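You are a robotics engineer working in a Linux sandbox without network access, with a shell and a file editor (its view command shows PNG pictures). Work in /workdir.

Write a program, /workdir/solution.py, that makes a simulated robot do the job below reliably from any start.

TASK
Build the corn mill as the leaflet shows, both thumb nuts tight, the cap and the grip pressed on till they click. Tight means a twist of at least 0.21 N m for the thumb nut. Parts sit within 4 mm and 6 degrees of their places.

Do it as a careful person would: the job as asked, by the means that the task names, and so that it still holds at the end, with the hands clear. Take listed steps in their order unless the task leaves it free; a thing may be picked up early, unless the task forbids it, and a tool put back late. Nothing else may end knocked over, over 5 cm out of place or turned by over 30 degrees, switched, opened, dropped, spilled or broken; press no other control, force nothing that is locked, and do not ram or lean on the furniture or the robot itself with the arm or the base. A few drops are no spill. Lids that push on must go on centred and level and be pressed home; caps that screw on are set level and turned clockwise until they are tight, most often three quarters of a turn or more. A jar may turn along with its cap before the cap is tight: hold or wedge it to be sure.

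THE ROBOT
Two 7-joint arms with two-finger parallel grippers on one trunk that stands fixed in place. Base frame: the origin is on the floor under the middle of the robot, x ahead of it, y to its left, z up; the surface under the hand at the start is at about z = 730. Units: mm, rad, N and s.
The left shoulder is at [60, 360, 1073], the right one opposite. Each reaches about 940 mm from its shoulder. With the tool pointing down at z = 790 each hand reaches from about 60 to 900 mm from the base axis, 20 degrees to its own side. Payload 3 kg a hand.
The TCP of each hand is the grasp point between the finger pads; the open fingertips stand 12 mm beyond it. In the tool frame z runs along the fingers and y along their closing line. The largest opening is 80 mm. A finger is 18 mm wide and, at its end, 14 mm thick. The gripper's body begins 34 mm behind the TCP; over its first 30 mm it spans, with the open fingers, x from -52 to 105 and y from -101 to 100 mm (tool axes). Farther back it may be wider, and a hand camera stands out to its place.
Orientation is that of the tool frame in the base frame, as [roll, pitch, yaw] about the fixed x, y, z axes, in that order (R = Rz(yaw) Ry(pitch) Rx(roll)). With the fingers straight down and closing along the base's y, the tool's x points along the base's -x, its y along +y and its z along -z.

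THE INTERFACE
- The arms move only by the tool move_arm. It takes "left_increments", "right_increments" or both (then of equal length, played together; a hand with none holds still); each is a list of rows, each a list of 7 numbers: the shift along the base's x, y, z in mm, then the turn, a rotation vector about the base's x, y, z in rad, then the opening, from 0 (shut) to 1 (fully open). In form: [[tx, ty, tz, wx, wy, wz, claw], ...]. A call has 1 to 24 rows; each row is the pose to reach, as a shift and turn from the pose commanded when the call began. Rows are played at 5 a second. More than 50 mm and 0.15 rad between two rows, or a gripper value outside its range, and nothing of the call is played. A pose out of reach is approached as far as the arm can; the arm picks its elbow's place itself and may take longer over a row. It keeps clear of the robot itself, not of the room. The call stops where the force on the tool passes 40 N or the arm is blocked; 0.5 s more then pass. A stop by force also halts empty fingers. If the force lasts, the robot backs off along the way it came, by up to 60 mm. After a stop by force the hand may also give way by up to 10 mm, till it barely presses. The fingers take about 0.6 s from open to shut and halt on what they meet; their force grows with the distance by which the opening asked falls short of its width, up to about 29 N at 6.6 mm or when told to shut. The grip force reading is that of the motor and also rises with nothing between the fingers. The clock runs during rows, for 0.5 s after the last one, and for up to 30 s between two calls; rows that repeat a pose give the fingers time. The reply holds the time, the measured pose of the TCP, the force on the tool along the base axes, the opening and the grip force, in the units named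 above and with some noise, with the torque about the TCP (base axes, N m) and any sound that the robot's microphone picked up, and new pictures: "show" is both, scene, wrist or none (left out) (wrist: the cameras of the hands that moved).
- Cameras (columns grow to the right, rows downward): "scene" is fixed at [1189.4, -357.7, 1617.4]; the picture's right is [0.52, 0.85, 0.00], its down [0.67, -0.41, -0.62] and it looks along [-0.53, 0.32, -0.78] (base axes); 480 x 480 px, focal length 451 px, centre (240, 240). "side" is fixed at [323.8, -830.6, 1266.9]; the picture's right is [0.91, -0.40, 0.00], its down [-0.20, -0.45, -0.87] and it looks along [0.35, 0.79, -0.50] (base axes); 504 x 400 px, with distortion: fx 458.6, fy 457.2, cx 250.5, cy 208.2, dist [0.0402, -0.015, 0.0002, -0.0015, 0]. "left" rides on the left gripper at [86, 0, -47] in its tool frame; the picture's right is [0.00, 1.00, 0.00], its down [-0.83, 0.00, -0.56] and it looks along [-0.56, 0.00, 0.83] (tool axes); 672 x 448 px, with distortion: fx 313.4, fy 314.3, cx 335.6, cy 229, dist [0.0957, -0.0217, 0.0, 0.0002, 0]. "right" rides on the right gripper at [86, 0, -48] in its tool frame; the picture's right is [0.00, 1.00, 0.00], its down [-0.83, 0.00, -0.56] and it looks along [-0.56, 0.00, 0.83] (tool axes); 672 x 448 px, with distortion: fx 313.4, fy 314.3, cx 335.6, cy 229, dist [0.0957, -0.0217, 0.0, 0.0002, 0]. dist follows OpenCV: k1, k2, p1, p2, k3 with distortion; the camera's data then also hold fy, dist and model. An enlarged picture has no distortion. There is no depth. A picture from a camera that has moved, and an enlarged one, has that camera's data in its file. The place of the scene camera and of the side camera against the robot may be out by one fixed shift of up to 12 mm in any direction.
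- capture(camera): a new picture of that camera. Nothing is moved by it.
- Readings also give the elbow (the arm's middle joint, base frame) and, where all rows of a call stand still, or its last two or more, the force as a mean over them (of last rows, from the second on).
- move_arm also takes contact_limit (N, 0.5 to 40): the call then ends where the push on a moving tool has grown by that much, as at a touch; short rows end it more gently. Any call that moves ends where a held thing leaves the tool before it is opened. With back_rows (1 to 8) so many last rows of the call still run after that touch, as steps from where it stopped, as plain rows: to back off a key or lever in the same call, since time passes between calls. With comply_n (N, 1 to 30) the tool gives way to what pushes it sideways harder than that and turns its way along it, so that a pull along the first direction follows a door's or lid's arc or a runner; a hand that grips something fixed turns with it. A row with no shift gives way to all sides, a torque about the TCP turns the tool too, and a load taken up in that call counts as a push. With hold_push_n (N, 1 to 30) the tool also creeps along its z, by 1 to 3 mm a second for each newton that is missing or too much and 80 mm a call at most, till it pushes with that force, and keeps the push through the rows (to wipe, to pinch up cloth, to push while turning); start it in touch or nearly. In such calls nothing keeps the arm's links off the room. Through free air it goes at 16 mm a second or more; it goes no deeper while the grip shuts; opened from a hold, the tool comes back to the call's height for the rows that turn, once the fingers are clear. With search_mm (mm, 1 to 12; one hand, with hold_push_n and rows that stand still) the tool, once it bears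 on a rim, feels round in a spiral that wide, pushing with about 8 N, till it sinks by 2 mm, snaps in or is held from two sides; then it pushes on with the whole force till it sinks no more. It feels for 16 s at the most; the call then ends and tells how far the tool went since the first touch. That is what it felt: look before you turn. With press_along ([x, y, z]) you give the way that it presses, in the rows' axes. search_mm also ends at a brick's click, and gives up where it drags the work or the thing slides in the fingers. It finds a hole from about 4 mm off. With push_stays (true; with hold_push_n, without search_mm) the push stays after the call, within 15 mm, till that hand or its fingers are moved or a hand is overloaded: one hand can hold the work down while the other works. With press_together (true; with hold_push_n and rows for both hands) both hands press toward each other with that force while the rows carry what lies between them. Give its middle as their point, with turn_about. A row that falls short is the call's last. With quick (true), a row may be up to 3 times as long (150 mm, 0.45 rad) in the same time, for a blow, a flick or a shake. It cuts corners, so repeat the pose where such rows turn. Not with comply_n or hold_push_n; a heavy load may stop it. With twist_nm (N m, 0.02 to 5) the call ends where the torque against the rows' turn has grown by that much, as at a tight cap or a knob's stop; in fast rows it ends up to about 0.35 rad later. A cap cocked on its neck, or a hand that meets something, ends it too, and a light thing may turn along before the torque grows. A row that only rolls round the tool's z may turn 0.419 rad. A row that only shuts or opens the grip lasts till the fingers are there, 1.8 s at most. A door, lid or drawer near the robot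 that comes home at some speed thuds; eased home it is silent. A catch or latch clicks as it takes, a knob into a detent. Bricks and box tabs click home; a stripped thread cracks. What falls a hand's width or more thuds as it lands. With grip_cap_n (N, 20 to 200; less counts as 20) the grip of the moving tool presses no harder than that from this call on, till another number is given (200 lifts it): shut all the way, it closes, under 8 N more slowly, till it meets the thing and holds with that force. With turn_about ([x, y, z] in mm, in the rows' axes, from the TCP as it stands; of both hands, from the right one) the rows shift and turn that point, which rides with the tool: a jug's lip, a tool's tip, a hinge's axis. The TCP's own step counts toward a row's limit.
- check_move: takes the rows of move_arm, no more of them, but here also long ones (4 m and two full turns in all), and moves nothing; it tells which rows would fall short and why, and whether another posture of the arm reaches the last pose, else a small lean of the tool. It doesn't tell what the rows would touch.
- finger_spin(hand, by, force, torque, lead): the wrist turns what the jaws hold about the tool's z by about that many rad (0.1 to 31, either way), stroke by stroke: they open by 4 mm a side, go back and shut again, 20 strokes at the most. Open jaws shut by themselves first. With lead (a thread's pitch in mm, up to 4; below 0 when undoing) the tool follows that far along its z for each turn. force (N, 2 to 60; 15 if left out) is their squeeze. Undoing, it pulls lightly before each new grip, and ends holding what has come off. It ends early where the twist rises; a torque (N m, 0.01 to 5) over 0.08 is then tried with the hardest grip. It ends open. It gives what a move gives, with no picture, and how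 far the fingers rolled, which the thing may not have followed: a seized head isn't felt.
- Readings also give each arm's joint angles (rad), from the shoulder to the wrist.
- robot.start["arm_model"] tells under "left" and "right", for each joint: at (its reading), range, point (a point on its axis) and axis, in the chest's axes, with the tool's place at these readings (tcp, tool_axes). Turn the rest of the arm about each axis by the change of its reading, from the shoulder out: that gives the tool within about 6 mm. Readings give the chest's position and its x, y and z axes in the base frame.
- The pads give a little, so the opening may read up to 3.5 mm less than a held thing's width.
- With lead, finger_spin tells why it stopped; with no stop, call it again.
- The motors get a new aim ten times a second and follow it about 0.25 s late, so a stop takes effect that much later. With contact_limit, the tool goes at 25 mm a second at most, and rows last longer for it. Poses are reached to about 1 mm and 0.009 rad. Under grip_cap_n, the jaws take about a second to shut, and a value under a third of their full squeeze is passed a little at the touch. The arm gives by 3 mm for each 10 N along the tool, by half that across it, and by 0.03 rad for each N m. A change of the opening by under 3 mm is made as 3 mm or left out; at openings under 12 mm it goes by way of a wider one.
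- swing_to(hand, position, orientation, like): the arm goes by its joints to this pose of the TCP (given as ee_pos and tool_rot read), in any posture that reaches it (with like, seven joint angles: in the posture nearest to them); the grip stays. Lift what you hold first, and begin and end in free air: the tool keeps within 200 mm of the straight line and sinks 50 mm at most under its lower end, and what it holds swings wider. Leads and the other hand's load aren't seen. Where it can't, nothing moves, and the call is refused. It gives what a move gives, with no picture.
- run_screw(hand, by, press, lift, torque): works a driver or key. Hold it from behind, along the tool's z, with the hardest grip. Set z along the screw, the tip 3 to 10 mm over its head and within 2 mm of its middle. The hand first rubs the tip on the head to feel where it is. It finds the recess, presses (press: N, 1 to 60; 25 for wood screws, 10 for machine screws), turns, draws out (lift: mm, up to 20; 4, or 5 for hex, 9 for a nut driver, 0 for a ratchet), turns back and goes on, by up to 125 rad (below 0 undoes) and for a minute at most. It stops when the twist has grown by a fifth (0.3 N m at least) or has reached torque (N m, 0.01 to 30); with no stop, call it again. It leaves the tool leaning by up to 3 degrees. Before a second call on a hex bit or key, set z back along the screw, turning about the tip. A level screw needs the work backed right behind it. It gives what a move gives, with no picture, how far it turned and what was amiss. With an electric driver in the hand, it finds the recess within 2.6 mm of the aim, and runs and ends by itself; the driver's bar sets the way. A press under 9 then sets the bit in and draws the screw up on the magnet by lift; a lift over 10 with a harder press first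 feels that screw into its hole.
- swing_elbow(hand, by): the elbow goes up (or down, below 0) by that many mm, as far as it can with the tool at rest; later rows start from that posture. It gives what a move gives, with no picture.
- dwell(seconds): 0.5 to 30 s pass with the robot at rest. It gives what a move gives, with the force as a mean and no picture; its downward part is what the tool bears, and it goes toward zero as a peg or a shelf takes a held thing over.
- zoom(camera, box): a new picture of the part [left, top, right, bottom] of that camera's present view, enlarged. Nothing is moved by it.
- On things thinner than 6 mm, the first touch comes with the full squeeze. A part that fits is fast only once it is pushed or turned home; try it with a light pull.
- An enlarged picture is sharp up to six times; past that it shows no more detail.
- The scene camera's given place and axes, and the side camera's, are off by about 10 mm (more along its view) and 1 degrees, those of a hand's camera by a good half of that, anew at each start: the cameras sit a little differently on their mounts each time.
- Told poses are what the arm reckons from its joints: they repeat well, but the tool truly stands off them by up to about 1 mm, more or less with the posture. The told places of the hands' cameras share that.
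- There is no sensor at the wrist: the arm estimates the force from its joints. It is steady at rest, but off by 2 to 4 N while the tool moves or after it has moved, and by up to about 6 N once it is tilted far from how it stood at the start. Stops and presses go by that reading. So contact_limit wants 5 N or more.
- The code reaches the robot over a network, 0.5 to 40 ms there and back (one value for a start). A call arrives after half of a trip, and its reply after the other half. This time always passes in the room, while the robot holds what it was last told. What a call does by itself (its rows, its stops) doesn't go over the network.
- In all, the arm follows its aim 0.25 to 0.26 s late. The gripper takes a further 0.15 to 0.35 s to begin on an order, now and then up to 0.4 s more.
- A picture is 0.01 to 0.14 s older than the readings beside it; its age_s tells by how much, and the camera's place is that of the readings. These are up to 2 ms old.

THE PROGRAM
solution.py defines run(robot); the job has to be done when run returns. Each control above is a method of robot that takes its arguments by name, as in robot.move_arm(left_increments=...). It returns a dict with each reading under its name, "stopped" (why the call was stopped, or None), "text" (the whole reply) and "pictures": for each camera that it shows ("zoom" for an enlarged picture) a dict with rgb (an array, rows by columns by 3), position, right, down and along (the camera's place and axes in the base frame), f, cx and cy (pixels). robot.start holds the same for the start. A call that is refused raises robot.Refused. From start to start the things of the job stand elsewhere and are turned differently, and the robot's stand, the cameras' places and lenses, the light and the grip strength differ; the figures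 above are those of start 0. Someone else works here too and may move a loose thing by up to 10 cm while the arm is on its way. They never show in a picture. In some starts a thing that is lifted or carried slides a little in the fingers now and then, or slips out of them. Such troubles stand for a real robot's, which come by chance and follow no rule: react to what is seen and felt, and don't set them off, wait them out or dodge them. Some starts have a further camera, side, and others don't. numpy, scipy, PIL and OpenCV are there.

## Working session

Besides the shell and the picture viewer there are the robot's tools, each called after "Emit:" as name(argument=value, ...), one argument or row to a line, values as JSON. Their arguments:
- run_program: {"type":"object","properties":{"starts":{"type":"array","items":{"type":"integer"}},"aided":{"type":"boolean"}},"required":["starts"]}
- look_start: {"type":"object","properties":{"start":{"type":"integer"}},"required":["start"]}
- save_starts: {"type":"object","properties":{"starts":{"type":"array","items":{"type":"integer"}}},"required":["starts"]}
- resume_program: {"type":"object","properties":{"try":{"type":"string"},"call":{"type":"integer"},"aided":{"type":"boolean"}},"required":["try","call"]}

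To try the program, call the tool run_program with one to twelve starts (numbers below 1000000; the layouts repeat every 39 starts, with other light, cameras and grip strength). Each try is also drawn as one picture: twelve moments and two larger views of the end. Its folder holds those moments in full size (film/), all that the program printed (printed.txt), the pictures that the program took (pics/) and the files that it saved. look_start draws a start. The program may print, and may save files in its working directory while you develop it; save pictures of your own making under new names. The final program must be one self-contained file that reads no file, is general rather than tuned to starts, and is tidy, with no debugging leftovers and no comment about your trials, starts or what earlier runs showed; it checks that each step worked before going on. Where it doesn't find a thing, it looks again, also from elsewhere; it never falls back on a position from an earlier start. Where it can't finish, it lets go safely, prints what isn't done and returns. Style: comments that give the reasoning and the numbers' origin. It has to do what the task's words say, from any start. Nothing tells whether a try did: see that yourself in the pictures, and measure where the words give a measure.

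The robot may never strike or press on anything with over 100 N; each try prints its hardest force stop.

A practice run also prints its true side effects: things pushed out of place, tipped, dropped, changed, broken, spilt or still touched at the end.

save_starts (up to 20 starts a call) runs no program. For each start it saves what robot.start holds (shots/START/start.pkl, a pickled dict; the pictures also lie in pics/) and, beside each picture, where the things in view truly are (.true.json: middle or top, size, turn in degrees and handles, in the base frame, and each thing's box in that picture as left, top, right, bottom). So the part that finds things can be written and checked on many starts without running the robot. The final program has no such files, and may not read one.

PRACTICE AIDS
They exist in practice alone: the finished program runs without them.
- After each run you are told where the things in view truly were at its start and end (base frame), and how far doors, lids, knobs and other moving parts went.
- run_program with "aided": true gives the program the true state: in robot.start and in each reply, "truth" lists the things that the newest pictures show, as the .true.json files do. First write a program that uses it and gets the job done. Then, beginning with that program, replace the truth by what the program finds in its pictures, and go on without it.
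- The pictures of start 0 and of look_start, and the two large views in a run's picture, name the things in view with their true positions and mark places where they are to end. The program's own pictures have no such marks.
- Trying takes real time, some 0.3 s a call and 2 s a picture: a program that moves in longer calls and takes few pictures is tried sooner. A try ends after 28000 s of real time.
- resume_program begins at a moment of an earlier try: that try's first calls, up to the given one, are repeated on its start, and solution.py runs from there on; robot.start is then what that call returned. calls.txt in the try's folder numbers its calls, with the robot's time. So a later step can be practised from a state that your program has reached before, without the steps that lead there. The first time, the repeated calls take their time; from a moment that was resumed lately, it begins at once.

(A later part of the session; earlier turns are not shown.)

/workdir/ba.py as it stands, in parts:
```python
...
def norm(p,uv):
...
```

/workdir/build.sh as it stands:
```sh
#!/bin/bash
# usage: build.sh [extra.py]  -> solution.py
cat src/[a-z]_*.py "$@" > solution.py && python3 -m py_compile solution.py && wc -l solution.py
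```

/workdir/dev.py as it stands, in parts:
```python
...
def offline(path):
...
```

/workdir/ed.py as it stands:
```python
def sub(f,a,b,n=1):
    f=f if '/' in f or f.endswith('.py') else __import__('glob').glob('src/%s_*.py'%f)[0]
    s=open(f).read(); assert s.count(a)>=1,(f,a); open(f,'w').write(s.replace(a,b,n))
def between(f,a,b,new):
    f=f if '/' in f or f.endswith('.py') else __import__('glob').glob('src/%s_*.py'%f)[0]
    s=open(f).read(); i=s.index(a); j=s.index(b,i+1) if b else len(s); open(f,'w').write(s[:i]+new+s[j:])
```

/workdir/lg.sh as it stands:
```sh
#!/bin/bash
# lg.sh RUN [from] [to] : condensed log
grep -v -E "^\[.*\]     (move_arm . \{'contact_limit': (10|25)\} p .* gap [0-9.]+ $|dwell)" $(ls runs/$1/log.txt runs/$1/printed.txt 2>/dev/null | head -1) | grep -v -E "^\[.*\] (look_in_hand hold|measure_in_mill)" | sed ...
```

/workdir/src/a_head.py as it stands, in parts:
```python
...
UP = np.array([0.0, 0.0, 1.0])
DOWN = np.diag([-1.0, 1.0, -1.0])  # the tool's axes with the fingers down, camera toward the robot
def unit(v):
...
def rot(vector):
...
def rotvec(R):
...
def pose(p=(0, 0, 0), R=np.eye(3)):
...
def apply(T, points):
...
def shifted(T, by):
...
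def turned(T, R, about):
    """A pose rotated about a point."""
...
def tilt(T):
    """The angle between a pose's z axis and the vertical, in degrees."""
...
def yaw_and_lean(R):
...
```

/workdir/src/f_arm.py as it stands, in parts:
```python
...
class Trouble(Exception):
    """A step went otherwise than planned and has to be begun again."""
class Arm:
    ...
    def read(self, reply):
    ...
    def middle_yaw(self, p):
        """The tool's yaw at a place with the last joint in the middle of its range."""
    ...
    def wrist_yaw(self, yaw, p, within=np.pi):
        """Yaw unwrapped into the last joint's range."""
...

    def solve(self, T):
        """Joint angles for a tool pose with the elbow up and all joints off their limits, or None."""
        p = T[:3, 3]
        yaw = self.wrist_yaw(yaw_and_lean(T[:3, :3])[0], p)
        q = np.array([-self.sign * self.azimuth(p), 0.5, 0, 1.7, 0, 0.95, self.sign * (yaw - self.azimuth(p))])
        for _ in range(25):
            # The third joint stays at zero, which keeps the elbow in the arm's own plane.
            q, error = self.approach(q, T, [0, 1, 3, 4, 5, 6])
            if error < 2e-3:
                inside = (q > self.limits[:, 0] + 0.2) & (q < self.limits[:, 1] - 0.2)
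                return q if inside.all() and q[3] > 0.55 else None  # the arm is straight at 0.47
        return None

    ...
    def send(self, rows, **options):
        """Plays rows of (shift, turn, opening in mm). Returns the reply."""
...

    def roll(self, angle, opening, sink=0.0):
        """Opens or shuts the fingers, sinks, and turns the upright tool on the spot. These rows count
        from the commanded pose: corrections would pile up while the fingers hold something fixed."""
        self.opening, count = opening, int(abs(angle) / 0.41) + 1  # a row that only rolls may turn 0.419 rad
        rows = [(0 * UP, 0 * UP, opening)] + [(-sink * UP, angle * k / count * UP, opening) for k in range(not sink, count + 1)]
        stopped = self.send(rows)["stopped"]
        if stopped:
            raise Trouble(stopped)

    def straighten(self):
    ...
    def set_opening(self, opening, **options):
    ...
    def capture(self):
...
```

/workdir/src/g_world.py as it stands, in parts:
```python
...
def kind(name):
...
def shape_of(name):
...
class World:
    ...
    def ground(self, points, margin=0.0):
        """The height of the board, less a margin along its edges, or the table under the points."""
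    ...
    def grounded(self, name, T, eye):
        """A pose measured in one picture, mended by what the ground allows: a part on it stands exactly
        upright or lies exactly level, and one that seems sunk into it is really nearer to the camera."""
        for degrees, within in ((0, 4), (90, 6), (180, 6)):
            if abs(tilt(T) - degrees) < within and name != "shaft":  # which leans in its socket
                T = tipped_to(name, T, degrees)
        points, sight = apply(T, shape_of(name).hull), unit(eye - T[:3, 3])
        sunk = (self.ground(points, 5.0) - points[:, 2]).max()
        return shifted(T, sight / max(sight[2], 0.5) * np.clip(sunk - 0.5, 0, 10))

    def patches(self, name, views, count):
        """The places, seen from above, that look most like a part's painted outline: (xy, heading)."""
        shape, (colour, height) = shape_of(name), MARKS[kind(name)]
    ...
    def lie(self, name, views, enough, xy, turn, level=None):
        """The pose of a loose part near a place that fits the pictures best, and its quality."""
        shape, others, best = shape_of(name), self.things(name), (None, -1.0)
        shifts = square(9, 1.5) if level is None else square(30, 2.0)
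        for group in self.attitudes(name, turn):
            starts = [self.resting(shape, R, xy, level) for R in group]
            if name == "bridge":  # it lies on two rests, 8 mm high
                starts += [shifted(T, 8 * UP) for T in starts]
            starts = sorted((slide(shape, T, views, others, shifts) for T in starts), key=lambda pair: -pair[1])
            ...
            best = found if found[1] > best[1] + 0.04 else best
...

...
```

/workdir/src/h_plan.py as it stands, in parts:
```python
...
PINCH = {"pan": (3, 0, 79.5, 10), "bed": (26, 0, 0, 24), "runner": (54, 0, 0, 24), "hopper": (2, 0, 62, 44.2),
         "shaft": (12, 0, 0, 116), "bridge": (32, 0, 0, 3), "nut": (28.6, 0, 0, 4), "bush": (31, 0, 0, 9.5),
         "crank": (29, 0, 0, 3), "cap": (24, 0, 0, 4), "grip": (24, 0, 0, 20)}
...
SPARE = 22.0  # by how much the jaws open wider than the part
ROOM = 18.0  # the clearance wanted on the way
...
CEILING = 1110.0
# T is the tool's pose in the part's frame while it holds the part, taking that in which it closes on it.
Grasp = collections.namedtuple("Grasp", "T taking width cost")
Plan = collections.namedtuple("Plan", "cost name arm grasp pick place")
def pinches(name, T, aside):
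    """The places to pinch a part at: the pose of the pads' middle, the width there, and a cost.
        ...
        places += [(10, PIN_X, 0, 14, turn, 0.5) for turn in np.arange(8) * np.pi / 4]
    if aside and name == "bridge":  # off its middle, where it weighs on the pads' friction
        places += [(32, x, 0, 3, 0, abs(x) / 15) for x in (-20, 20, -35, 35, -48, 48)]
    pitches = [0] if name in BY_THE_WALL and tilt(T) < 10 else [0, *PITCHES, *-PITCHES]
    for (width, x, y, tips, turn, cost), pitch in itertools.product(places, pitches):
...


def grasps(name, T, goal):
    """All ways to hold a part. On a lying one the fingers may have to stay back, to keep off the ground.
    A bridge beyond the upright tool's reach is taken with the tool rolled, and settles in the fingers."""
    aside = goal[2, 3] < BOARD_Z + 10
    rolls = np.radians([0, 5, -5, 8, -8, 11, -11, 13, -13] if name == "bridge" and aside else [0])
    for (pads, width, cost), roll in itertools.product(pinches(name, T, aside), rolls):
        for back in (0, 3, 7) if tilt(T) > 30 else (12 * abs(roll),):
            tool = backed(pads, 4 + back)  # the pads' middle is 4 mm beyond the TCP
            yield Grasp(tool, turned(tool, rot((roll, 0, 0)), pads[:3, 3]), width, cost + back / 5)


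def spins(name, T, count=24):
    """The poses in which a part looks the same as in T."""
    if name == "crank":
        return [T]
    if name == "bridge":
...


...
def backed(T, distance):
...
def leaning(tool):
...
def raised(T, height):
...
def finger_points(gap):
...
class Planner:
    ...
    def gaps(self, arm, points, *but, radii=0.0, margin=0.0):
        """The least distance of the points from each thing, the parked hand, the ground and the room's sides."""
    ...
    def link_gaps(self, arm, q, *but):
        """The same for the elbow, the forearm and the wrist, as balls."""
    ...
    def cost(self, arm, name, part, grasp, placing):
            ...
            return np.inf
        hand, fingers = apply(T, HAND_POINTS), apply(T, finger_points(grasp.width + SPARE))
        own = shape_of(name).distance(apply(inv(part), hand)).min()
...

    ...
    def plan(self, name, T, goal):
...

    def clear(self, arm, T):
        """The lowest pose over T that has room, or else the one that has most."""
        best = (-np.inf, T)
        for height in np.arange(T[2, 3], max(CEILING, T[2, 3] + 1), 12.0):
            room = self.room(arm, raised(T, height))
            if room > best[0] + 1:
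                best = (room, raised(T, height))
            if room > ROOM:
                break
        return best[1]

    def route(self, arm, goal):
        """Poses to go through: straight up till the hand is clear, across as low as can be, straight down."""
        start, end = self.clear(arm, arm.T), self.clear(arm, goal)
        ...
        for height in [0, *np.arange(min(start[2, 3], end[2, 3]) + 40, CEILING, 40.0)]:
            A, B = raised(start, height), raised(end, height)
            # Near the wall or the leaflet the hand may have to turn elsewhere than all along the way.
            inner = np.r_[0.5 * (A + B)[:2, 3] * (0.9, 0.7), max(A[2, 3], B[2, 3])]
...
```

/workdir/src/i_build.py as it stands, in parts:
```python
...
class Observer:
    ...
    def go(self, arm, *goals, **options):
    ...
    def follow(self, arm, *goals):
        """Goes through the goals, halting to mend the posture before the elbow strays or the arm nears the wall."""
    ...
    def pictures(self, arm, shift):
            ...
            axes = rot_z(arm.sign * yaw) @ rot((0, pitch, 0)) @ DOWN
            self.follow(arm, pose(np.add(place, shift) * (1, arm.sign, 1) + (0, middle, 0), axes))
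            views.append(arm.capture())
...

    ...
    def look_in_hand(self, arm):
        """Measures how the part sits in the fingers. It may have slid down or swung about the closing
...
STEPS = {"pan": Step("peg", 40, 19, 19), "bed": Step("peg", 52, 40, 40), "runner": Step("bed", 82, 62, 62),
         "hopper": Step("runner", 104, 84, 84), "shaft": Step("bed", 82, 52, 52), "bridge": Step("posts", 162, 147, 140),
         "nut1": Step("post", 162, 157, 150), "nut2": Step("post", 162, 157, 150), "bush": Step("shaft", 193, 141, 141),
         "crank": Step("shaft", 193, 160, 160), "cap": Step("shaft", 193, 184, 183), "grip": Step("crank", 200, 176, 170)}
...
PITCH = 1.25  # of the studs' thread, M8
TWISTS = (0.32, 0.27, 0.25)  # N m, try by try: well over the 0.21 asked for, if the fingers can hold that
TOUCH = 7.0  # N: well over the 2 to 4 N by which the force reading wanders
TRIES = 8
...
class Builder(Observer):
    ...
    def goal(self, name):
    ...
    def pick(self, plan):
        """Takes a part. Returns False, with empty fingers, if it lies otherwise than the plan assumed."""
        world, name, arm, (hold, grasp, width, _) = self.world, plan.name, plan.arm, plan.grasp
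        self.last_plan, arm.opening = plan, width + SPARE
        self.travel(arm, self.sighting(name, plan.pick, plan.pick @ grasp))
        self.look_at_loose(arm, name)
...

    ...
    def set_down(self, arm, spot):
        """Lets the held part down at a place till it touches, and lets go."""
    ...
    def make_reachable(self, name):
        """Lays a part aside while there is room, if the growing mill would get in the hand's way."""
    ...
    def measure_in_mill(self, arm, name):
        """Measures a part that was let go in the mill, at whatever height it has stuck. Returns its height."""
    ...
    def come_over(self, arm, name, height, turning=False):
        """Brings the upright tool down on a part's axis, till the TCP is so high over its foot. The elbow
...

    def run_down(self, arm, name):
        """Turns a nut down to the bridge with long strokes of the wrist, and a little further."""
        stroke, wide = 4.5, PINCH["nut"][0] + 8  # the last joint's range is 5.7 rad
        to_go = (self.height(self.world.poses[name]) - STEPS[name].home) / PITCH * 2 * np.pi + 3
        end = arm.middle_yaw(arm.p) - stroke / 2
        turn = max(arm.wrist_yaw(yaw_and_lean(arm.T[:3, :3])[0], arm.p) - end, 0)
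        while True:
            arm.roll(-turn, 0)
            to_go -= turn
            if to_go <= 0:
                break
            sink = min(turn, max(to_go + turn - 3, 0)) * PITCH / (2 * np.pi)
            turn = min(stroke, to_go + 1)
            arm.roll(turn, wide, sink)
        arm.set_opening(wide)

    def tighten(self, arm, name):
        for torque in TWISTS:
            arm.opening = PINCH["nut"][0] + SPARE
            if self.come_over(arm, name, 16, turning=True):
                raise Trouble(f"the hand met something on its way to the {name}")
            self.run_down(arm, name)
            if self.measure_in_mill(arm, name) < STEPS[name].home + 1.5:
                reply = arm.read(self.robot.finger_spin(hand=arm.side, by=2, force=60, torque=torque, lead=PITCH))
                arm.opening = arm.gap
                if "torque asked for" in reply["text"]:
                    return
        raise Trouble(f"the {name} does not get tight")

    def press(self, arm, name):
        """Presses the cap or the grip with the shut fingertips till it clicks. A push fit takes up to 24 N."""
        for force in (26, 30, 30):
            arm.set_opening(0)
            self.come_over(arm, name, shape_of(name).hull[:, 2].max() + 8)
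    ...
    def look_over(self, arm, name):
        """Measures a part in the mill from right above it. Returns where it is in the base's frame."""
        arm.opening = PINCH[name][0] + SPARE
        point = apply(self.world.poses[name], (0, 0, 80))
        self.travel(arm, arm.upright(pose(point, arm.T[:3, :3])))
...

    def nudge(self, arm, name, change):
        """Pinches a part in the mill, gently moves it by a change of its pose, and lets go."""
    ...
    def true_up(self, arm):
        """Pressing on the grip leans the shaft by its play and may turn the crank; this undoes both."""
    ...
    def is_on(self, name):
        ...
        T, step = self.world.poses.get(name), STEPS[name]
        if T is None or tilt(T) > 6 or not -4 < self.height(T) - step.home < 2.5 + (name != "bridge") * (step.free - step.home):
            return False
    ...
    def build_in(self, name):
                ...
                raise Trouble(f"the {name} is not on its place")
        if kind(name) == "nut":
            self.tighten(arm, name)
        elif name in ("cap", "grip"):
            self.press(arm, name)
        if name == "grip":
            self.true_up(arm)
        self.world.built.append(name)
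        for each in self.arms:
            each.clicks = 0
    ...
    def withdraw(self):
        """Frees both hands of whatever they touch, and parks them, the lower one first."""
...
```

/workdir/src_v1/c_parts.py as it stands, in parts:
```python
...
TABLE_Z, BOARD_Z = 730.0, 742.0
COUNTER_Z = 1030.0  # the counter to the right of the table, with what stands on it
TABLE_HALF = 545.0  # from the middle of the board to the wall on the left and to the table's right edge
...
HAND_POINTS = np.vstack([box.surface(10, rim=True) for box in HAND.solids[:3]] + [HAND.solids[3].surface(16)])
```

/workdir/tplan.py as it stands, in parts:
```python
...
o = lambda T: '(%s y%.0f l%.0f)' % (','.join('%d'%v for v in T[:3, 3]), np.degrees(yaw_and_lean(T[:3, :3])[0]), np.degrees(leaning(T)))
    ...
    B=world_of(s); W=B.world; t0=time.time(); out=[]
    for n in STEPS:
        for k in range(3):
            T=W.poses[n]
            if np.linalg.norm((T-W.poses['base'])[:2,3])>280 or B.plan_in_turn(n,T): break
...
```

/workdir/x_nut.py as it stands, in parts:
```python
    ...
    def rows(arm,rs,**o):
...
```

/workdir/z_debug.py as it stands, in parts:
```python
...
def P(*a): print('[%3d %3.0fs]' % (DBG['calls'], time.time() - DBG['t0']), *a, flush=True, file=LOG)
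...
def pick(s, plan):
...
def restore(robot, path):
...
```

```bash
cd /workdir && python3 - <<'E'
from ed import *
# bridge grasps
sub('h','''Grasp = collections.namedtuple("Grasp", "T taking width cost")''','''Grasp = collections.namedtuple("Grasp", "T taking width opening cost")''')
sub('h','''    if aside and name == "bridge":  # off its middle, where it weighs on the pads' friction
        places += [(32, x, 0, 3, 0, abs(x) / 15) for x in (-20, 20, -35, 35, -48, 48)]
''','''    if aside and name == "bridge":  # deeper; also off its middle, which weighs on the pads' friction, up to its rests
        places = [(32, x, 0, 1, 0, abs(x) / 18) for x in (0, -16, 16, -28, 28, -40, 40)]
''')
between('h','def grasps(name, T, goal):','def spins(','''def grasps(name, T, goal):
    """All ways to hold a part. On a lying one the fingers may have to stay back, to keep off the ground.
    A bridge beyond the upright tool's reach is taken with the tool rolled, and settles in the fingers.
    The jaws then open little, so that the lower finger clears the board while the upper one still
    gets over half of the bridge's side."""
    aside = goal[2, 3] < BOARD_Z + 10
    rolls = np.radians([0, 5, -5, 8, -8, 11, -11, 13, -13] if name == "bridge" and aside else [0])
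    for (pads, width, cost), roll in itertools.product(pinches(name, T, aside), rolls):
        for back in (0, 3, 7) if tilt(T) > 30 else (0, 3) if 0 < abs(roll) < 0.1 else (0,):
            tool = backed(pads, 4 + back)  # the pads' middle is 4 mm beyond the TCP
            yield Grasp(tool, turned(tool, rot((roll, 0, 0)), pads[:3, 3]), width, width + (12 if roll else SPARE),
                        cost + back / 5 + 6 * abs(roll))


''')
sub('h','''apply(T, finger_points(grasp.width + SPARE))''','''apply(T, finger_points(grasp.width + SPARE if placing else grasp.opening))''')
sub('i','''        world, name, arm, (hold, grasp, width, _) = self.world, plan.name, plan.arm, plan.grasp
        self.last_plan, arm.opening = plan, width + SPARE
''','''        world, name, arm = self.world, plan.name, plan.arm
        self.last_plan, (hold, grasp, width, arm.opening, _) = plan, plan.grasp
''')
sub('g','''        points, sight = apply(T, shape_of(name).hull), unit(eye - T[:3, 3])
        sunk = (self.ground(points, 5.0) - points[:, 2]).max()
        return shifted(T, sight / max(sight[2], 0.5) * np.clip(sunk - 0.5, 0, 10))
''','''        points, sight = apply(T, shape_of(name).hull), unit(eye - T[:3, 3])
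        rise = np.clip((self.ground(points, 5.0) - points[:, 2]).max() - 0.5, 0, 10)
        if name == "bridge" and abs(T[2, 3] - BOARD_Z - RESTS) < 3.5 and tilt(T) < 1:
            rise = BOARD_Z + RESTS - T[2, 3]
        return shifted(T, sight / max(sight[2], 0.5) * rise)
''')
sub('g','''            if name == "bridge":  # it lies on two rests, 8 mm high
                starts += [shifted(T, 8 * UP) for T in starts]''','''            if name == "bridge":
                starts += [shifted(T, RESTS * UP) for T in starts]''')
sub('c','''COUNTER_Z =''','''RESTS = 8.0  # the height of the two bars on the board on which the bridge lies
COUNTER_Z =''')
# reach
sub('f','''    def solve(self, T):''','''    def within_reach(self, T):
        """A tool pose, drawn in toward the shoulder if the arm would be stretched there. By the arm's model, the
        wrist is 207 mm behind the TCP, 88 mm beside the tool's axis, and 719 mm from the shoulder at the most."""
        wrist = apply(T, (0, 0, -207)) - self.shoulder
        wrist -= 88 * unit(wrist - (wrist @ T[:3, 2]) * T[:3, 2])
        beyond = np.hypot(*wrist[:2]) - np.sqrt(max(716 ** 2 - wrist[2] ** 2, 0))
        return shifted(T, -unit(wrist * (1, 1, 0)) * max(beyond, 0))

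    def solve(self, T):''')
between('h','    def clear(self, arm, T):','    def route(','''    def clear(self, arm, T):
        """The lowest pose over T that has room, or else the one that has most."""
        best = (-np.inf, T)
        for height in np.arange(T[2, 3], max(CEILING, T[2, 3] + 1), 12.0):
            over = arm.within_reach(raised(T, height)) if height > T[2, 3] else T
            room = self.room(arm, over)
            if room > best[0] + 1:
                best = (room, over)
            if room > ROOM:
                break
        return best[1]

''')
sub('h','''            A, B = raised(start, height), raised(end, height)
''','''            A, B = (arm.within_reach(raised(T, height)) if height > T[2, 3] else T for T in (start, end))
''')
sub('i','''            self.follow(arm, pose(np.add(place, shift) * (1, arm.sign, 1) + (0, middle, 0), axes))''','''            self.follow(arm, arm.within_reach(pose(np.add(place, shift) * (1, arm.sign, 1) + (0, middle, 0), axes)))''')
# twist stop
sub('f','''    def roll(self, angle, opening, sink=0.0):
        """Opens or shuts the fingers, sinks, and turns the upright tool on the spot. These rows count
        from the commanded pose: corrections would pile up while the fingers hold something fixed."""''','''    def roll(self, angle, opening, sink=0.0, **options):
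        """Opens or shuts the fingers, sinks, and turns the upright tool on the spot; returns why it stopped, or None.
        These rows count from the commanded pose: corrections would pile up while the fingers hold something fixed."""''')
sub('f','''        stopped = self.send(rows)["stopped"]
        if stopped:
            raise Trouble(stopped)
''','''        return self.send(rows, **options)["stopped"]
''')
between('i','    def run_down(self, arm, name):','    def tighten(','''    def run_down(self, arm, name):
        """Turns a nut down with long strokes of the wrist, till the twist rises as it meets the bridge."""
        step, stroke, wide = STEPS[name], 4.5, PINCH["nut"][0] + 8  # the last joint's range is 5.7 rad
        to_go = (min(self.height(self.world.poses[name]), step.free) - step.home) / PITCH * 2 * np.pi
        end = arm.middle_yaw(arm.p) - stroke / 2
        turn = max(arm.wrist_yaw(yaw_and_lean(arm.T[:3, :3])[0], arm.p) - end, 0)
        # The height is known to half a turn only, so the strokes may go on for that much longer.
        while not arm.roll(-turn, 0, twist_nm=SEATED) and to_go - turn > -np.pi:
            if arm.roll(stroke, wide, np.clip(to_go, 0, turn) * PITCH / (2 * np.pi)):
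                raise Trouble(f"the open hand met something as it turned round the {name}")
            to_go, turn = to_go - turn, stroke
        arm.set_opening(wide)

''')
between('i','    def tighten(self, arm, name):','    def press(','''    def tighten(self, arm, name):
        torques = list(TWISTS)
        for _ in range(6):
            arm.opening = PINCH["nut"][0] + SPARE
            if self.come_over(arm, name, 16, turning=True):
                raise Trouble(f"the hand met something on its way to the {name}")
            self.run_down(arm, name)
            if self.measure_in_mill(arm, name) < STEPS[name].home + 1.5:
                reply = arm.read(self.robot.finger_spin(hand=arm.side, by=2, force=60, torque=torques.pop(0), lead=PITCH))
                arm.opening = arm.gap
                if "torque asked for" in reply["text"]:
                    return
            if not torques:
                break
        raise Trouble(f"the {name} does not get tight")

''')
sub('i','''TOUCH = 7.0''','''SEATED = 0.3  # N m: a free nut turns with next to no twist, but the reading wanders by 0.1 to 0.2
TOUCH = 7.0''')
# arm switch
sub('i','''    def nudge(self, arm, name, change):''','''    def take_over(self, arm, name):
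        """The arm to screw or press a part home with: the other one, if this one would be stretched there."""
        over = pose(apply(self.world.poses[name], (0, 0, 110)), DOWN)
        other = min(self.arms, key=lambda each: np.linalg.norm(each.shoulder - over[:3, 3]))
        if other is arm or np.allclose(arm.within_reach(over), over):
            return arm
        self.look_over(other, name)  # each camera has its own small error
        return other

    def nudge(self, arm, name, change):''')
sub('i','''        if kind(name) == "nut":
            self.tighten(arm, name)
        elif name in ("cap", "grip"):
            self.press(arm, name)
        if name == "grip":
            self.true_up(arm)
''','''        if kind(name) == "nut":
            self.tighten(self.take_over(arm, name), name)
        elif name in ("cap", "grip"):
            arm = self.take_over(arm, name)
            self.press(arm, name)
        if name == "grip":
            self.true_up(self.take_over(arm, "cap"))
''')
sub('i','''        arm.opening = PINCH[name][0] + SPARE
        point = apply''','''        arm.opening = PINCH[kind(name)][0] + SPARE
        point = apply''')
sub('i','''not -4 < self.height(T) - step.home < 2.5 + (name != "bridge") * (step.free - step.home):''','''not -4 < self.height(T) - step.home < 2.5 + (name != "bridge") * 1.3 * (step.free - step.home):''')
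E
sed -i 's/for n in STEPS:\n        for k in range(3):\n            T=W/XX/' tplan.py
python3 - <<'E'
s=open('/workdir/tplan.py').read()
s=s.replace("    for n in STEPS:\n        for k in range(3):\n            T=W.poses[n]","    for n in (reversed(STEPS) if __import__('os').environ.get('REV') else STEPS):\n        for k in range(3):\n            T=W.poses[n]")
open('/workdir/tplan.py','w').write(s)
E
export OMP_NUM_THREADS=1 OPENBLAS_NUM_THREADS=1; (python3 tplan.py 14 29 34 21 3 6 1 23 > tplan.log 2>&1 &) ; REV=1 python3 tplan.py 14 29 34 21 3 6 1 23 > tplan2.log 2>&1; sleep 5; cut -c1-330 tplan.log; echo; cut -c1-330 tplan2.log
```

```text
14 15s early bridge l 8.0 (834,69,768 y88 l36)>(505,-19,748 y-90 l36)
29 16s early bridge l 4.7 (834,75,762 y-90 l11)>(435,75,743 y-90 l0) | t90 grip r 3.6 (528,-149,745 y-0 l27)>(634,71,951 y60 l63)
34 22s early bridge l 8.1 (834,69,768 y88 l36)>(435,-19,748 y-90 l36) | ** nut2 t52 aside nut2 r 2.0 (902,-307,750 y180 l24)>(497,-275,748 y-0 l14) | t90 nut2 l 4.4 (494,-275,747 y180 l45)>(697,-83,917 y15 l45) | ** crank t21 aside crank r 1.3 (676,-387,779 y-73 l21)>(505,-240,756 y-45 l0)
21 7s early bridge r 3.0 (735,3,763 y90 l0)>(405,3,743 y90 l0) | early cap l 1.6 (691,-26,758 y-168 l0)>(405,-325,746 y-0 l0) | ** nut2 t90 aside nut2 r 3.5 (486,-481,755 y-110 l0)>(372,-222,755 y45 l15) | t90 nut2 r 3.2 (362,-217,747 y135 l36)>(598,-135,917 y60 l54)
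3 5s early bridge r 1.3 (735,-25,763 y90 l0)>(405,-25,743 y90 l0) | t0 cap l 3.3 (692,26,760 y-162 l24)>(598,-24,944 y-30 l24)
6 8s early bridge r 3.4 (785,-53,763 y90 l0)>(385,-53,743 y90 l0) | early nut1 r 1.5 (739,-16,758 y174 l0)>(385,225,746 y60 l0)
1 6s early bridge r 2.3 (784,-25,762 y90 l5)>(420,-25,743 y90 l0)
23 6s early bridge l 2.4 (785,25,764 y-90 l12)>(385,25,744 y-90 l12) | early crank l 0.9 (497,-22,768 y-8 l0)>(420,-190,756 y-90 l0) | t0 nut1 r 2.1 (631,-138,760 y73 l24)>(648,131,917 y45 l24)

14 15s early bridge l 8.0 (834,69,768 y88 l36)>(505,-19,748 y-90 l36)
29 16s early bridge l 4.7 (834,75,762 y-90 l11)>(435,75,743 y-90 l0) | t90 grip r 3.6 (528,-149,745 y-0 l27)>(634,71,951 y60 l63)
34 21s early bridge l 8.1 (834,69,768 y88 l36)>(435,-19,748 y-90 l36) | ** nut2 t52 aside nut2 r 2.0 (902,-307,750 y180 l24)>(497,-275,748 y-0 l14) | t90 nut2 l 4.4 (494,-275,747 y180 l45)>(697,-83,917 y15 l45) | ** crank t21 aside crank r 1.3 (676,-387,779 y-73 l21)>(505,-240,756 y-45 l0)
21 16s early cap l 1.5 (691,-26,758 y177 l0)>(405,-25,746 y-45 l0) | early bridge r 7.8 (735,-67,765 y-90 l36)>(405,-182,745 y90 l36) | ** nut2 t90 aside nut2 r 3.5 (486,-481,755 y-110 l0)>(402,-327,755 y45 l15) | t90 nut2 r 3.2 (397,-317,747 y135 l36)>(598,-135,917 y60 l54)
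3 5s early bridge r 1.3 (735,-25,763 y90 l0)>(405,-25,743 y90 l0) | t0 cap l 3.3 (692,26,760 y-162 l24)>(598,-24,944 y-30 l24)
6 6s early nut1 r 1.6 (739,-16,758 y174 l0)>(455,75,746 y75 l0) | early bridge r 2.4 (785,-25,764 y90 l12)>(385,274,744 y90 l12)
1 6s early bridge r 2.3 (784,-25,762 y90 l5)>(420,-25,743 y90 l0)
23 5s early crank l 0.9 (497,-22,768 y-8 l0)>(455,9,756 y-90 l0) | early bridge l 2.3 (785,25,764 y-90 l12)>(385,-274,744 y-90 l12) | t0 nut1 r 2.1 (631,-138,760 y73 l24)>(648,131,917 y45 l24)
```

```bash
cd /workdir && cat > t17.py <<'E'
from tplan import *
for path in ('runs/030_start34/state_051_bridge.pkl','runs/030_start14/state_051_bridge.pkl','runs/030_start29/state_051_bridge.pkl'):
  B=offline(path); W=B.world; P=B.planner; n='bridge'; T=W.poses[n]; T[2,3]=750; print(path,T[:3,3])
  goal=pose((430,25,730),T[:3,:3]); rows=[]
  for g in grasps(n,T,goal):
    for arm in B.arms:
      for part in spins(n,T):
        c=P.cost(arm,n,part,g,False)
        if c<20:
          X=part@g.taking; q=arm.solve(X); hand,f=apply(X,HAND_POINTS),apply(X,finger_points(g.opening))
          rows.append((c+g.cost,c,arm.side,o(X),'off %.0f'%(g.T@(0,0,4,1))[0],'pitch %.0f'%np.degrees(leaning(g.T)),'roll %.0f'%np.degrees(np.arcsin(abs(X[2,1]))),'q3 %.2f'%q[3],'hand %.1f fing %.1f'%(P.gaps(arm,hand,n).min(),P.gaps(arm,f,n).min())))
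  for r in sorted(rows)[:14]: print(*[('%.2f'%v if isinstance(v,float) else v) for v in r])
E
OMP_NUM_THREADS=1 python3 t17.py
```

```text
runs/030_start34/state_051_bridge.pkl [836.24  24.   750.  ]
6.20 2.86 left (835,68,768 y88 l36) off 42 pitch 36 roll 5 q3 0.76 hand 12.6 fing 8.3
runs/030_start14/state_051_bridge.pkl [835.03  23.38 750.  ]
6.23 2.88 left (834,67,768 y88 l36) off 42 pitch 36 roll 5 q3 0.77 hand 12.2 fing 8.3
runs/030_start29/state_051_bridge.pkl [833.38  74.73 750.  ]
3.79 2.64 left (832,74,762 y-90 l11) off 0 pitch 0 roll 11 q3 0.78 hand 5.2 fing 2.3
4.33 2.61 left (832,90,762 y-90 l8) off -16 pitch 0 roll 8 q3 0.73 hand 6.0 fing 4.1
4.34 1.66 left (832,104,767 y-91 l13) off -29 pitch 12 roll 5 q3 0.84 hand 17.6 fing 8.8
4.38 1.70 left (832,104,767 y89 l13) off 29 pitch 12 roll 5 q3 0.84 hand 17.6 fing 8.8
4.42 3.05 left (832,74,762 y-90 l13) off 0 pitch 0 roll 13 q3 0.87 hand 2.6 fing 1.1
4.53 1.78 left (833,115,764 y89 l13) off 40 pitch 12 roll 5 q3 0.87 hand 15.6 fing 5.9
4.53 2.97 left (833,105,765 y90 l36) off 28 pitch 36 roll 0 q3 0.71 hand 21.3 fing 9.0
4.54 1.80 left (833,115,764 y-91 l13) off -40 pitch 12 roll 5 q3 0.87 hand 15.6 fing 5.9
4.55 2.33 left (833,116,765 y90 l24) off 40 pitch 24 roll 0 q3 0.71 hand 21.8 fing 9.0
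4.61 2.22 left (832,102,762 y-90 l8) off -28 pitch 0 roll 8 q3 0.80 hand 6.2 fing 4.1
4.62 3.73 left (833,93,765 y90 l36) off 16 pitch 36 roll 0 q3 0.65 hand 21.4 fing 9.0
4.68 3.13 left (833,104,765 y90 l24) off 28 pitch 24 roll 0 q3 0.65 hand 21.9 fing 9.0
4.74 2.52 left (833,117,765 y90 l36) off 40 pitch 36 roll 0 q3 0.75 hand 20.4 fing 9.0
4.87 1.81 left (833,114,762 y-90 l8) off -40 pitch 0 roll 8 q3 0.86 hand 10.3 fing 4.0
```

```bash
cd /workdir && cat > t18.py <<'E'
from tplan import *
for path in ('runs/030_start34/state_051_bridge.pkl',):
  B=offline(path); W=B.world; P=B.planner; n='bridge'; T=W.poses[n]; T[2,3]=750; print(path,T[:3,3], W.board[:3,3], W.fixtures[0][1][:3])
  goal=pose((430,25,730),T[:3,:3]); rows=[]; arm=B.arms[0]; names=[k for k in W.poses if k!=n]+['leaflet','socket','other','ground','wall','counter']
  for g in grasps(n,T,goal):
      for part in spins(n,T):
          X=part@g.taking
          if X[0,2]<-0.01 or X[1,2]>0.01 or X[1,3]<20 or leaning(g.T)>.5 or X[1,0]<0: continue
          q=arm.solve(X); way=-X[:3,2]; hand,f=apply(X,HAND_POINTS),apply(X,finger_points(g.opening))
          gh=P.gaps(arm,np.r_[hand,hand+40*way],n); gf=P.gaps(arm,np.r_[f,f+20*way],n)
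          if q is not None: l=P.link_gaps(arm,q,n); print(o(X),'off %.0f'%(g.T@(0,0,4,1))[0],'pitch %.0f'%np.degrees(leaning(g.T)),'roll %.0f'%np.degrees(np.arcsin(abs(X[2,1]))),'q3 %.2f'%q[3],'hand %.1f %s fing %.1f %s link %.0f %s'%(gh.min(),names[gh.argmin()],gf.min(),names[gf.argmin()],l.min(),names[l.argmin()]), arm.solve(shifted(X,50*way)) is not None, '%.1f'%P.cost(arm,n,part,g,False))
E
OMP_NUM_THREADS=1 python3 t18.py
```

```text
runs/030_start34/state_051_bridge.pkl [836.24  24.   750.  ] [721.77  24.42 739.94] [[  0.19   0.49  -0.85 948.18]
 [ -0.98   0.09  -0.16 -10.5 ]
 [  0.     0.87   0.5  730.  ]]
(835,24,764 y-91 l18) off 0 pitch 12 roll 13 q3 0.70 hand 5.1 base fing 1.1 ground link -21 base True inf
(835,25,765 y-92 l26) off 0 pitch 24 roll 11 q3 0.74 hand 5.8 base fing 2.3 ground link -29 base True inf
(835,25,765 y-93 l27) off 0 pitch 24 roll 13 q3 0.82 hand 4.3 base fing 1.2 ground link -36 base True inf
(835,40,764 y-91 l16) off -16 pitch 12 roll 11 q3 0.72 hand 6.3 base fing 2.3 ground link -13 base True inf
(835,40,764 y-91 l18) off -16 pitch 12 roll 13 q3 0.81 hand 5.5 base fing 1.1 ground link -20 base True inf
(835,41,765 y-92 l25) off -16 pitch 24 roll 8 q3 0.71 hand 7.2 base fing 4.1 ground link -14 base True inf
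(835,41,765 y-92 l26) off -16 pitch 24 roll 11 q3 0.83 hand -1.2 base fing 2.3 ground link -21 base True inf
(835,41,765 y-93 l27) off -16 pitch 24 roll 13 q3 0.89 hand -4.7 base fing 1.2 ground link -26 base True inf
(835,52,762 y-90 l13) off -28 pitch 0 roll 13 q3 0.65 hand 4.5 base fing 1.1 ground link 0 base True inf
(835,52,764 y-91 l14) off -28 pitch 12 roll 8 q3 0.61 hand 11.4 base fing 4.0 ground link -3 base True inf
(835,52,764 y-91 l16) off -28 pitch 12 roll 11 q3 0.80 hand 8.4 base fing 2.3 ground link -11 base True inf
(835,52,764 y-91 l18) off -28 pitch 12 roll 13 q3 0.87 hand 7.7 base fing 1.1 ground link -16 base True inf
(835,53,765 y-91 l25) off -28 pitch 24 roll 5 q3 0.59 hand 12.2 base fing 5.9 ground link -4 base True inf
(835,54,768 y-91 l25) off -29 pitch 24 roll 5 q3 0.63 hand 12.4 base fing 8.6 ground link -2 base True inf
(835,53,765 y-92 l25) off -28 pitch 24 roll 8 q3 0.77 hand 5.7 base fing 4.1 ground link -13 base True inf
(835,53,765 y-92 l26) off -28 pitch 24 roll 11 q3 0.88 hand -0.0 base fing 2.3 ground link -21 base True inf
(835,53,765 y-93 l27) off -28 pitch 24 roll 13 q3 0.93 hand -3.3 base fing 1.1 ground link -25 base True inf
(835,64,762 y-90 l11) off -40 pitch 0 roll 11 q3 0.63 hand 9.9 base fing 2.2 ground link 3 base True inf
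(835,64,762 y-90 l13) off -40 pitch 0 roll 13 q3 0.76 hand 8.2 base fing 1.1 ground link -2 base True inf
(835,64,764 y-91 l14) off -40 pitch 12 roll 8 q3 0.72 hand 11.1 base fing 4.0 ground link -5 base True inf
(835,64,764 y-91 l16) off -40 pitch 12 roll 11 q3 0.86 hand 5.3 base fing 2.3 ground link -13 base True inf
(835,64,764 y-91 l18) off -40 pitch 12 roll 13 q3 0.92 hand 2.9 base fing 1.1 ground link -19 base True inf
(835,65,765 y-91 l25) off -40 pitch 24 roll 5 q3 0.69 hand 6.8 bed fing 5.9 ground link -1 base True inf
(835,66,768 y-91 l25) off -41 pitch 24 roll 5 q3 0.72 hand 7.8 bed fing 8.6 ground link 1 base True inf
(835,65,765 y-92 l25) off -40 pitch 24 roll 8 q3 0.83 hand 5.6 base fing 4.1 ground link -10 base True inf
(835,65,765 y-92 l26) off -40 pitch 24 roll 11 q3 0.92 hand -1.8 base fing 2.3 ground link -19 base True inf
(835,65,765 y-93 l27) off -40 pitch 24 roll 13 q3 0.97 hand -5.7 base fing 1.1 ground link -23 base True inf
```

```bash
cd /workdir && cat x_q.py; cat > x_q.py <<'E'
def main(robot):
    import glob
    B = restore(robot, '/workdir/runs/030_start34/state_051_bridge.pkl')
    B.make_reachable('bridge')
    B.withdraw()
E
./build.sh z_debug.py x_q.py
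```

```text
def main(robot):
    B=restore(robot,'/workdir/runs/026_start8/state_171_nut1.pkl'); W=B.world; L,R=B.arms
    W.poses['nut1']=pose((599.6,83.5,899.3)); arm=R
    def show(tag): r=DBG['last']; print(tag,r['time'],arm.p,'yaw %.2f'%yaw_and_lean(arm.T[:3,:3])[0],'F',r['right_ft_force'],'M',r['right_torque'],'gap',arm.gap,'q',arm.q,r['stopped'])
    arm.opening=50.6; B.come_over(arm,'nut1',16); show('over'); robot.capture(camera='right')
    end = arm.middle_yaw(arm.p) - 2.25
    turn = max(arm.wrist_yaw(yaw_and_lean(arm.T[:3, :3])[0], arm.p) - end, 0); print('turn',turn)
    arm.roll(-turn,0); show('turned'); robot.capture(camera='right'); robot.capture(camera='scene')
    arm.read(robot.dwell(seconds=1)); show('dwell')
    try: arm.roll(4.5,36.6,turn*1.25/6.28)
    except Trouble as e: print(e)
    show('back'); robot.capture(camera='right')
2124 solution.py
```

Emit:
resume_program(
  try="030_start34",
  call=51,
)

```text
start 34: the program ran to its end; ended at 133 s after 9 calls; force stops 0; side effects: none; picture: runs/031_start34/film.png
truly, at the start (base frame, mm): mill base middle [700.0, 25.0, 823.0], turned -90.0 degrees; masa pan middle [565.0, 280.0, 759.0], turned -168.0 degrees; bed stone middle [820.0, 245.0, 763.0], turned -90.0 degrees; runner stone middle [862.0, 398.0, 763.0], turned -78.0 degrees; corn hopper middle [651.0, -218.0, 767.0], turned 75.0 degrees; feed shaft middle [690.0, 410.0, 812.0], turned -90.0 degrees; mill bridge middle [835.0, 25.0, 755.0], turned -90.0 degrees; red nylon bush middle [594.0, 436.0, 751.0], turned 112.0 degrees; mill crank middle [664.0, -416.0, 763.0], turned 152.0 degrees; thumb nut middle [779.0, -155.0, 750.0], turned 136.0 degrees; thumb nut middle [899.0, -307.0, 743.0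], turned -48.0 degrees; black shaft cap middle [835.0, -175.0, 751.0], turned -90.0 degrees; wooden grip middle [552.0, -108.0, 763.0], turned 71.0 degrees; cream prep board middle [720.0, 25.0, 749.0], turned -90.0 degrees
truly, at the end (base frame, mm): mill base middle [700.0, 25.0, 823.0], turned -90.0 degrees; masa pan middle [565.0, 280.0, 759.0], turned -168.0 degrees; bed stone middle [820.0, 245.0, 763.0], turned -90.0 degrees; runner stone middle [862.0, 398.0, 763.0], turned -78.0 degrees; corn hopper middle [651.0, -218.0, 767.0], turned 75.0 degrees; feed shaft middle [690.0, 410.0, 812.0], turned -90.0 degrees; mill bridge middle [838.0, 29.0, 755.0], turned -90.0 degrees; red nylon bush middle [594.0, 436.0, 751.0], turned 112.0 degrees; mill crank middle [664.0, -416.0, 763.0], turned 152.0 degrees; thumb nut middle [779.0, -155.0, 750.0], turned 136.0 degrees; thumb nut middle [899.0, -307.0, 743.0], turned -48.0 degrees; black shaft cap middle [835.0, -175.0, 751.0], turned -90.0 degrees; wooden grip middle [552.0, -108.0, 763.0], turned 72.0 degrees; cream prep board middle [720.0, 25.0, 749.0], turned -90.0 degrees; mill leaflet middle [1045.0, 9.0, 863.0], turned -79.0 degrees; dial middle [640.0, -660.0, 948.0], turned to 0.0 degrees (shut 0.0, open 355.0)
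truly, parts that move: dial turns from 0 (shut) to 355 (open) degrees: 0 at the start, 0 to 0 on the way, 0 at the end
Traceback (most recent call last):
  File "solution.py", line 2114, in run
    try: main(robot)
         ~~~~^^^^^^^
  File "solution.py", line 2123, in main
    B.make_reachable('bridge')
    ~~~~~~~~~~~~~~~~^^^^^^^^^^
  File "solution.py", line 1672, in make_reachable
    self.lay_aside(plan)
    ~~~~~~~~~~~~~~^^^^^^
  File "solution.py", line 1660, in lay_aside
    self.set_down(plan.arm, plan.place)
    ~~~~~~~~~~~~~^^^^^^^^^^^^^^^^^^^^^^
  File "solution.py", line 1625, in set_down
    self.travel(arm, shifted(spot, 25 * UP) @ inv(arm.hold))
    ~~~~~~~~~~~^^^^^^^^^^^^^^^^^^^^^^^^^^^^^^^^^^^^^^^^^^^^^
  File "solution.py", line 1374, in travel
    self.follow(arm, *self.planner.route(arm, goal))
    ~~~~~~~~~~~^^^^^^^^^^^^^^^^^^^^^^^^^^^^^^^^^^^^^
  File "solution.py", line 1357, in follow
    self.go(arm, *poses[:count], rest=int(count == len(poses)))
    ~~~~~~~^^^^^^^^^^^^^^^^^^^^^^^^^^^^^^^^^^^^^^^^^^^^^^^^^^^^
  File "solution.py", line 1336, in go
    stopped = arm.move(*goals, **options)
  File "solution.py", line 760, in move
    reply = self.play(batch + batch[-1:] * rest * (first + 18 >= len(poses)), **options)
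  File "solution.py", line 737, in play
    return self.send([(T[:3, 3] - self.p, rotvec(T[:3, :3] @ self.T[:3, :3].T), self.opening) for T in poses], **options)
           ~~~~~~~~~^^^^^^^^^^^^^^^^^^^^^^^^^^^^^^^^^^^^^^^^^^^^^^^^^^^^^^^^^^^^^^^^^^^^^^^^^^^^^^^^^^^^^^^^^^^^^^^^^^^^^
  File "solution.py", line 733, in send
    return self.read(self.robot.move_arm(**{self.side + "_increments": rows}, **options))
           ~~~~~~~~~^^^^^^^^^^^^^^^^^^^^^^^^^^^^^^^^^^^^^^^^^^^^^^^^^^^^^^^^^^^^^^^^^^^^^
  File "solution.py", line 654, in read
    raise Trouble(f"the {name} slipped out of the fingers")
<run_path>.Trouble: the bridge slipped out of the fingers
```

```bash
cd /workdir && ./lg.sh 031_start34; cut -c1-250 runs/031_start34/moves.log
```

```text
[52 1s] plan bridge NONE
[52 17s] plan bridge bridge right cost 1.58 pick [437. 25. 745.] yaw 90 lean 0 place [700. 25. 904.] yaw 90 lean 0
[52 17s] plan_room bridge bridge left cost 8.18 pick [836. 68. 769.] yaw 88 lean 36 place [437. -19. 748.] yaw -90 lean 36
[52 17s] ==== pick bridge left cost 8.18 pick [836. 68. 769.] yaw 88 lean 36 place [437. -19. 748.] yaw -90 lean 36
[56 42s] fit 1 refit bridge at [835.9 24.1 751.7] tilt 1.7 d=[-0.36 0.11 0.74] r=[-1.2 -1.2 -0.1] q 0.93 
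[56 42s] fit 2 refit bridge at [835.7 24.1 752. ] tilt 1.4 d=[-0.09 0.02 0.25] r=[-0.2 -0. -0. ] q 0.92 
[60 62s] move_arm l {} p [765.4 55.1 941.8] F [1.1, -0.1, 0.6] gap 0.0 heard: thud | stopped in row 6 (left hand): the held thing left the tool; the commanded pose is now the measured one
[60 62s] end 14:03:32
52 dwell r rows 1 last [9 9 9 9 9 9 9] | p [529.8, 25.2, 891.8] rot [3.14, -0.198, 3.14] q [0.508, 0.482, 0.164, 1.861, 0.056, 0.96, 0.625] elbow [244.9, -242.1, 1314.8] F [0.2, -2.5, 0.8] gap 79.9 t 100.9
53 move_arm r rows 11 last [  50.2  -400.78  188.2    -0.     -0.2     0.      1.  ] | p [580.0, -376.2, 1079.6] rot [-3.141, -0.002, 3.141] q [0.103, -0.087, -0.131, 2.147, -0.012, 1.082, -0.023] elbow [115.0, -364.9, 1394.9] F [2.1, -0.9, -0.6] gap
54 move_arm l rows 18 last [ 250.69 -315.03 -225.41   -0.55    0.43    1.49    0.55] | p [831.1, 108.0, 854.5] rot [-3.03, -0.628, -1.638] q [0.075, 1.066, 0.241, 1.082, 0.525, 0.878, 1.396] elbow [373.1, 316.9, 1155.0] F [0.0, -0.2, 0.3] gap 43.9 t 
55 move_arm l rows 2 last [ -0.31   0.87 -29.41   0.     0.     0.     0.55] | p [830.8, 110.0, 826.0] rot [-3.04, -0.627, -1.625] q [0.079, 1.121, 0.239, 1.056, 0.527, 0.859, 1.388] elbow [376.9, 316.0, 1138.0] F [-0.3, -0.4, 0.8] gap 43.9 t 124.5
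57 move_arm l rows 3 last [  4.61 -42.18 -57.6    0.    -0.01  -0.01   0.55] | p [834.9, 67.8, 768.6] rot [-3.035, -0.626, -1.635] q [0.162, 1.349, 0.234, 0.785, 0.497, 0.869, 1.435] elbow [379.1, 287.8, 1064.1] F [-0.3, -0.1, 1.3] gap 43.9 t 128.2
58 move_arm l rows 1 last [0. 0. 0. 0. 0. 0. 0.] | p [835.0, 67.8, 768.6] rot [-3.035, -0.627, -1.634] q [0.162, 1.349, 0.234, 0.784, 0.497, 0.869, 1.436] elbow [379.1, 287.8, 1064.1] F [0.7, -0.4, 1.4] gap 32.0 t 129.3
59 move_arm l rows 1 last [ 0.  0. 35. -0.  0.  0.  0.] | p [835.3, 67.4, 802.3] rot [-3.037, -0.621, -1.634] q [0.155, 1.255, 0.229, 0.871, 0.501, 0.873, 1.45] elbow [378.1, 291.2, 1095.1] F [0.3, 0.7, -2.6] gap 32.0 t 131.4
60 move_arm l rows 18 last [-262.87  -50.51  139.13    0.3    -0.28   -0.88    0.  ] | p [765.4, 55.1, 941.8] rot [-3.025, -0.623, -1.7] q [0.113, 0.749, 0.267, 1.428, 0.565, 0.827, 1.412] elbow [329.1, 308.1, 1250.0] F [1.1, -0.1, 0.6] gap 0.0 t 133
```

View /workdir/runs/031_start34/film.png

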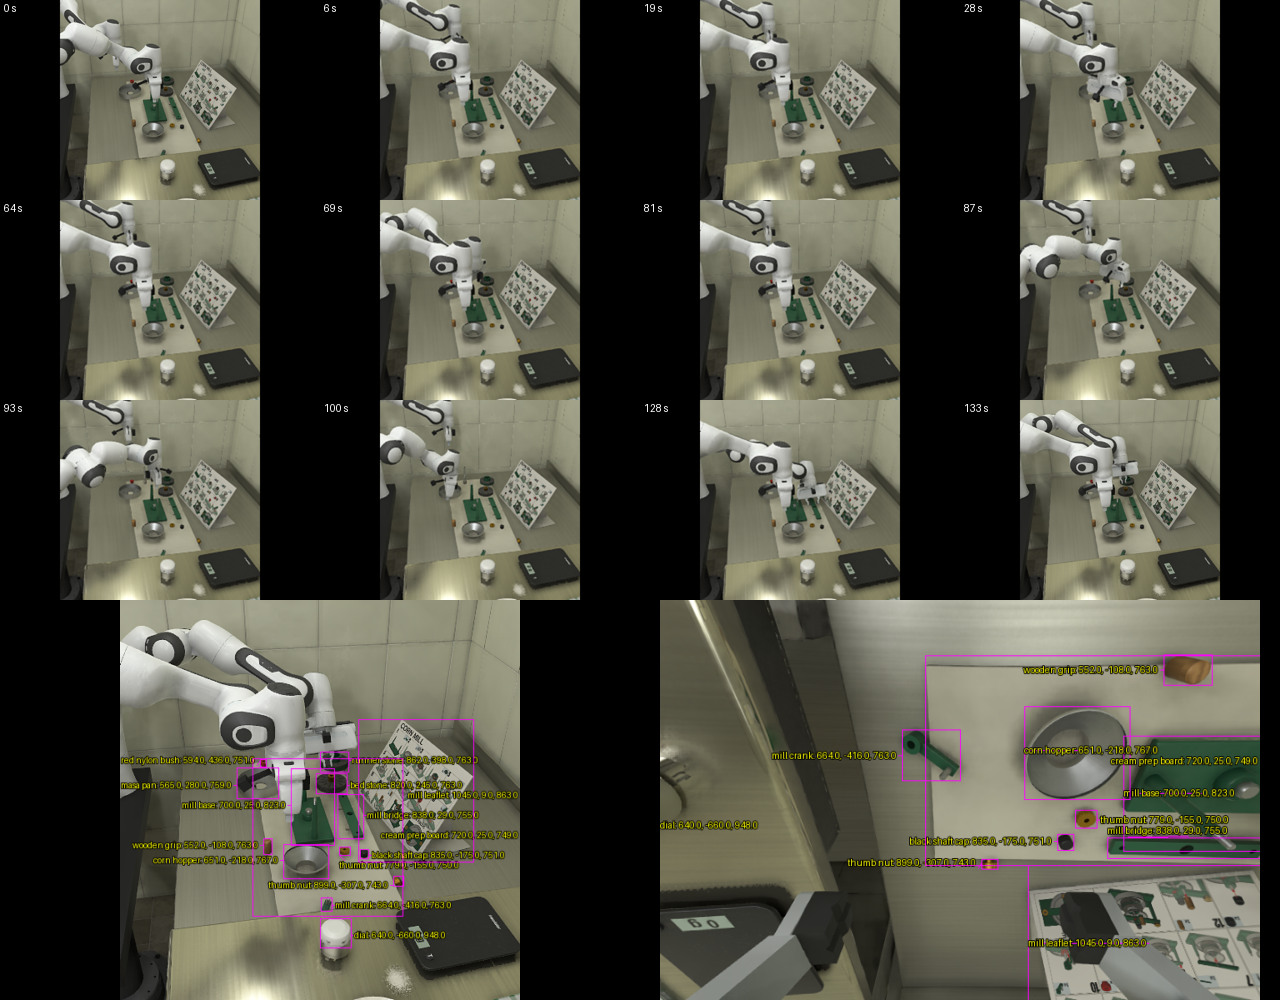

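```bash
cd /workdir && cat > x_q.py <<'E'
def main(robot):
    B = restore(robot, '/workdir/runs/030_start34/state_051_bridge.pkl'); W = B.world; n = 'bridge'; arm = B.arms[0]
    def choose(off, pitch, roll):
        T = W.poses[n]; best = None
        for g in grasps(n, T, pose((430, 25, 730), T[:3, :3])):
            for part in spins(n, T):
                X = part @ g.taking
                if X[1, 0] < 0 or X[0, 2] < -0.01 or X[1, 2] > 0.03: continue
                m = abs((X @ (0, 0, 4, 1))[1] - T[1, 3] - off) + abs(np.degrees(leaning(g.T)) - pitch) + abs(np.degrees(np.arcsin(abs(X[2, 1]))) - roll)
                if best is None or m < best[0]: best = (m, g, part)
        return Plan(0, n, arm, best[1], best[2], best[2])
    plan = choose(28, 0, 13)
    if not B.pick(plan): B.pick(choose(28, 0, 13))
    for k in range(3):
        B.look_in_hand(arm); P('hold', arm.hold[:3, 3], np.degrees(rotvec(arm.hold[:3, :3] @ plan.grasp.T[:3, :3])))
        B.go(arm, shifted(arm.T, 25 * UP), rest=4)
    robot.capture(camera='scene')
    B.set_down(arm, pose((437, 25, 730), plan.pick[:3, :3]))
    B.withdraw()
E
./build.sh z_debug.py x_q.py
```

```text
2138 solution.py
```

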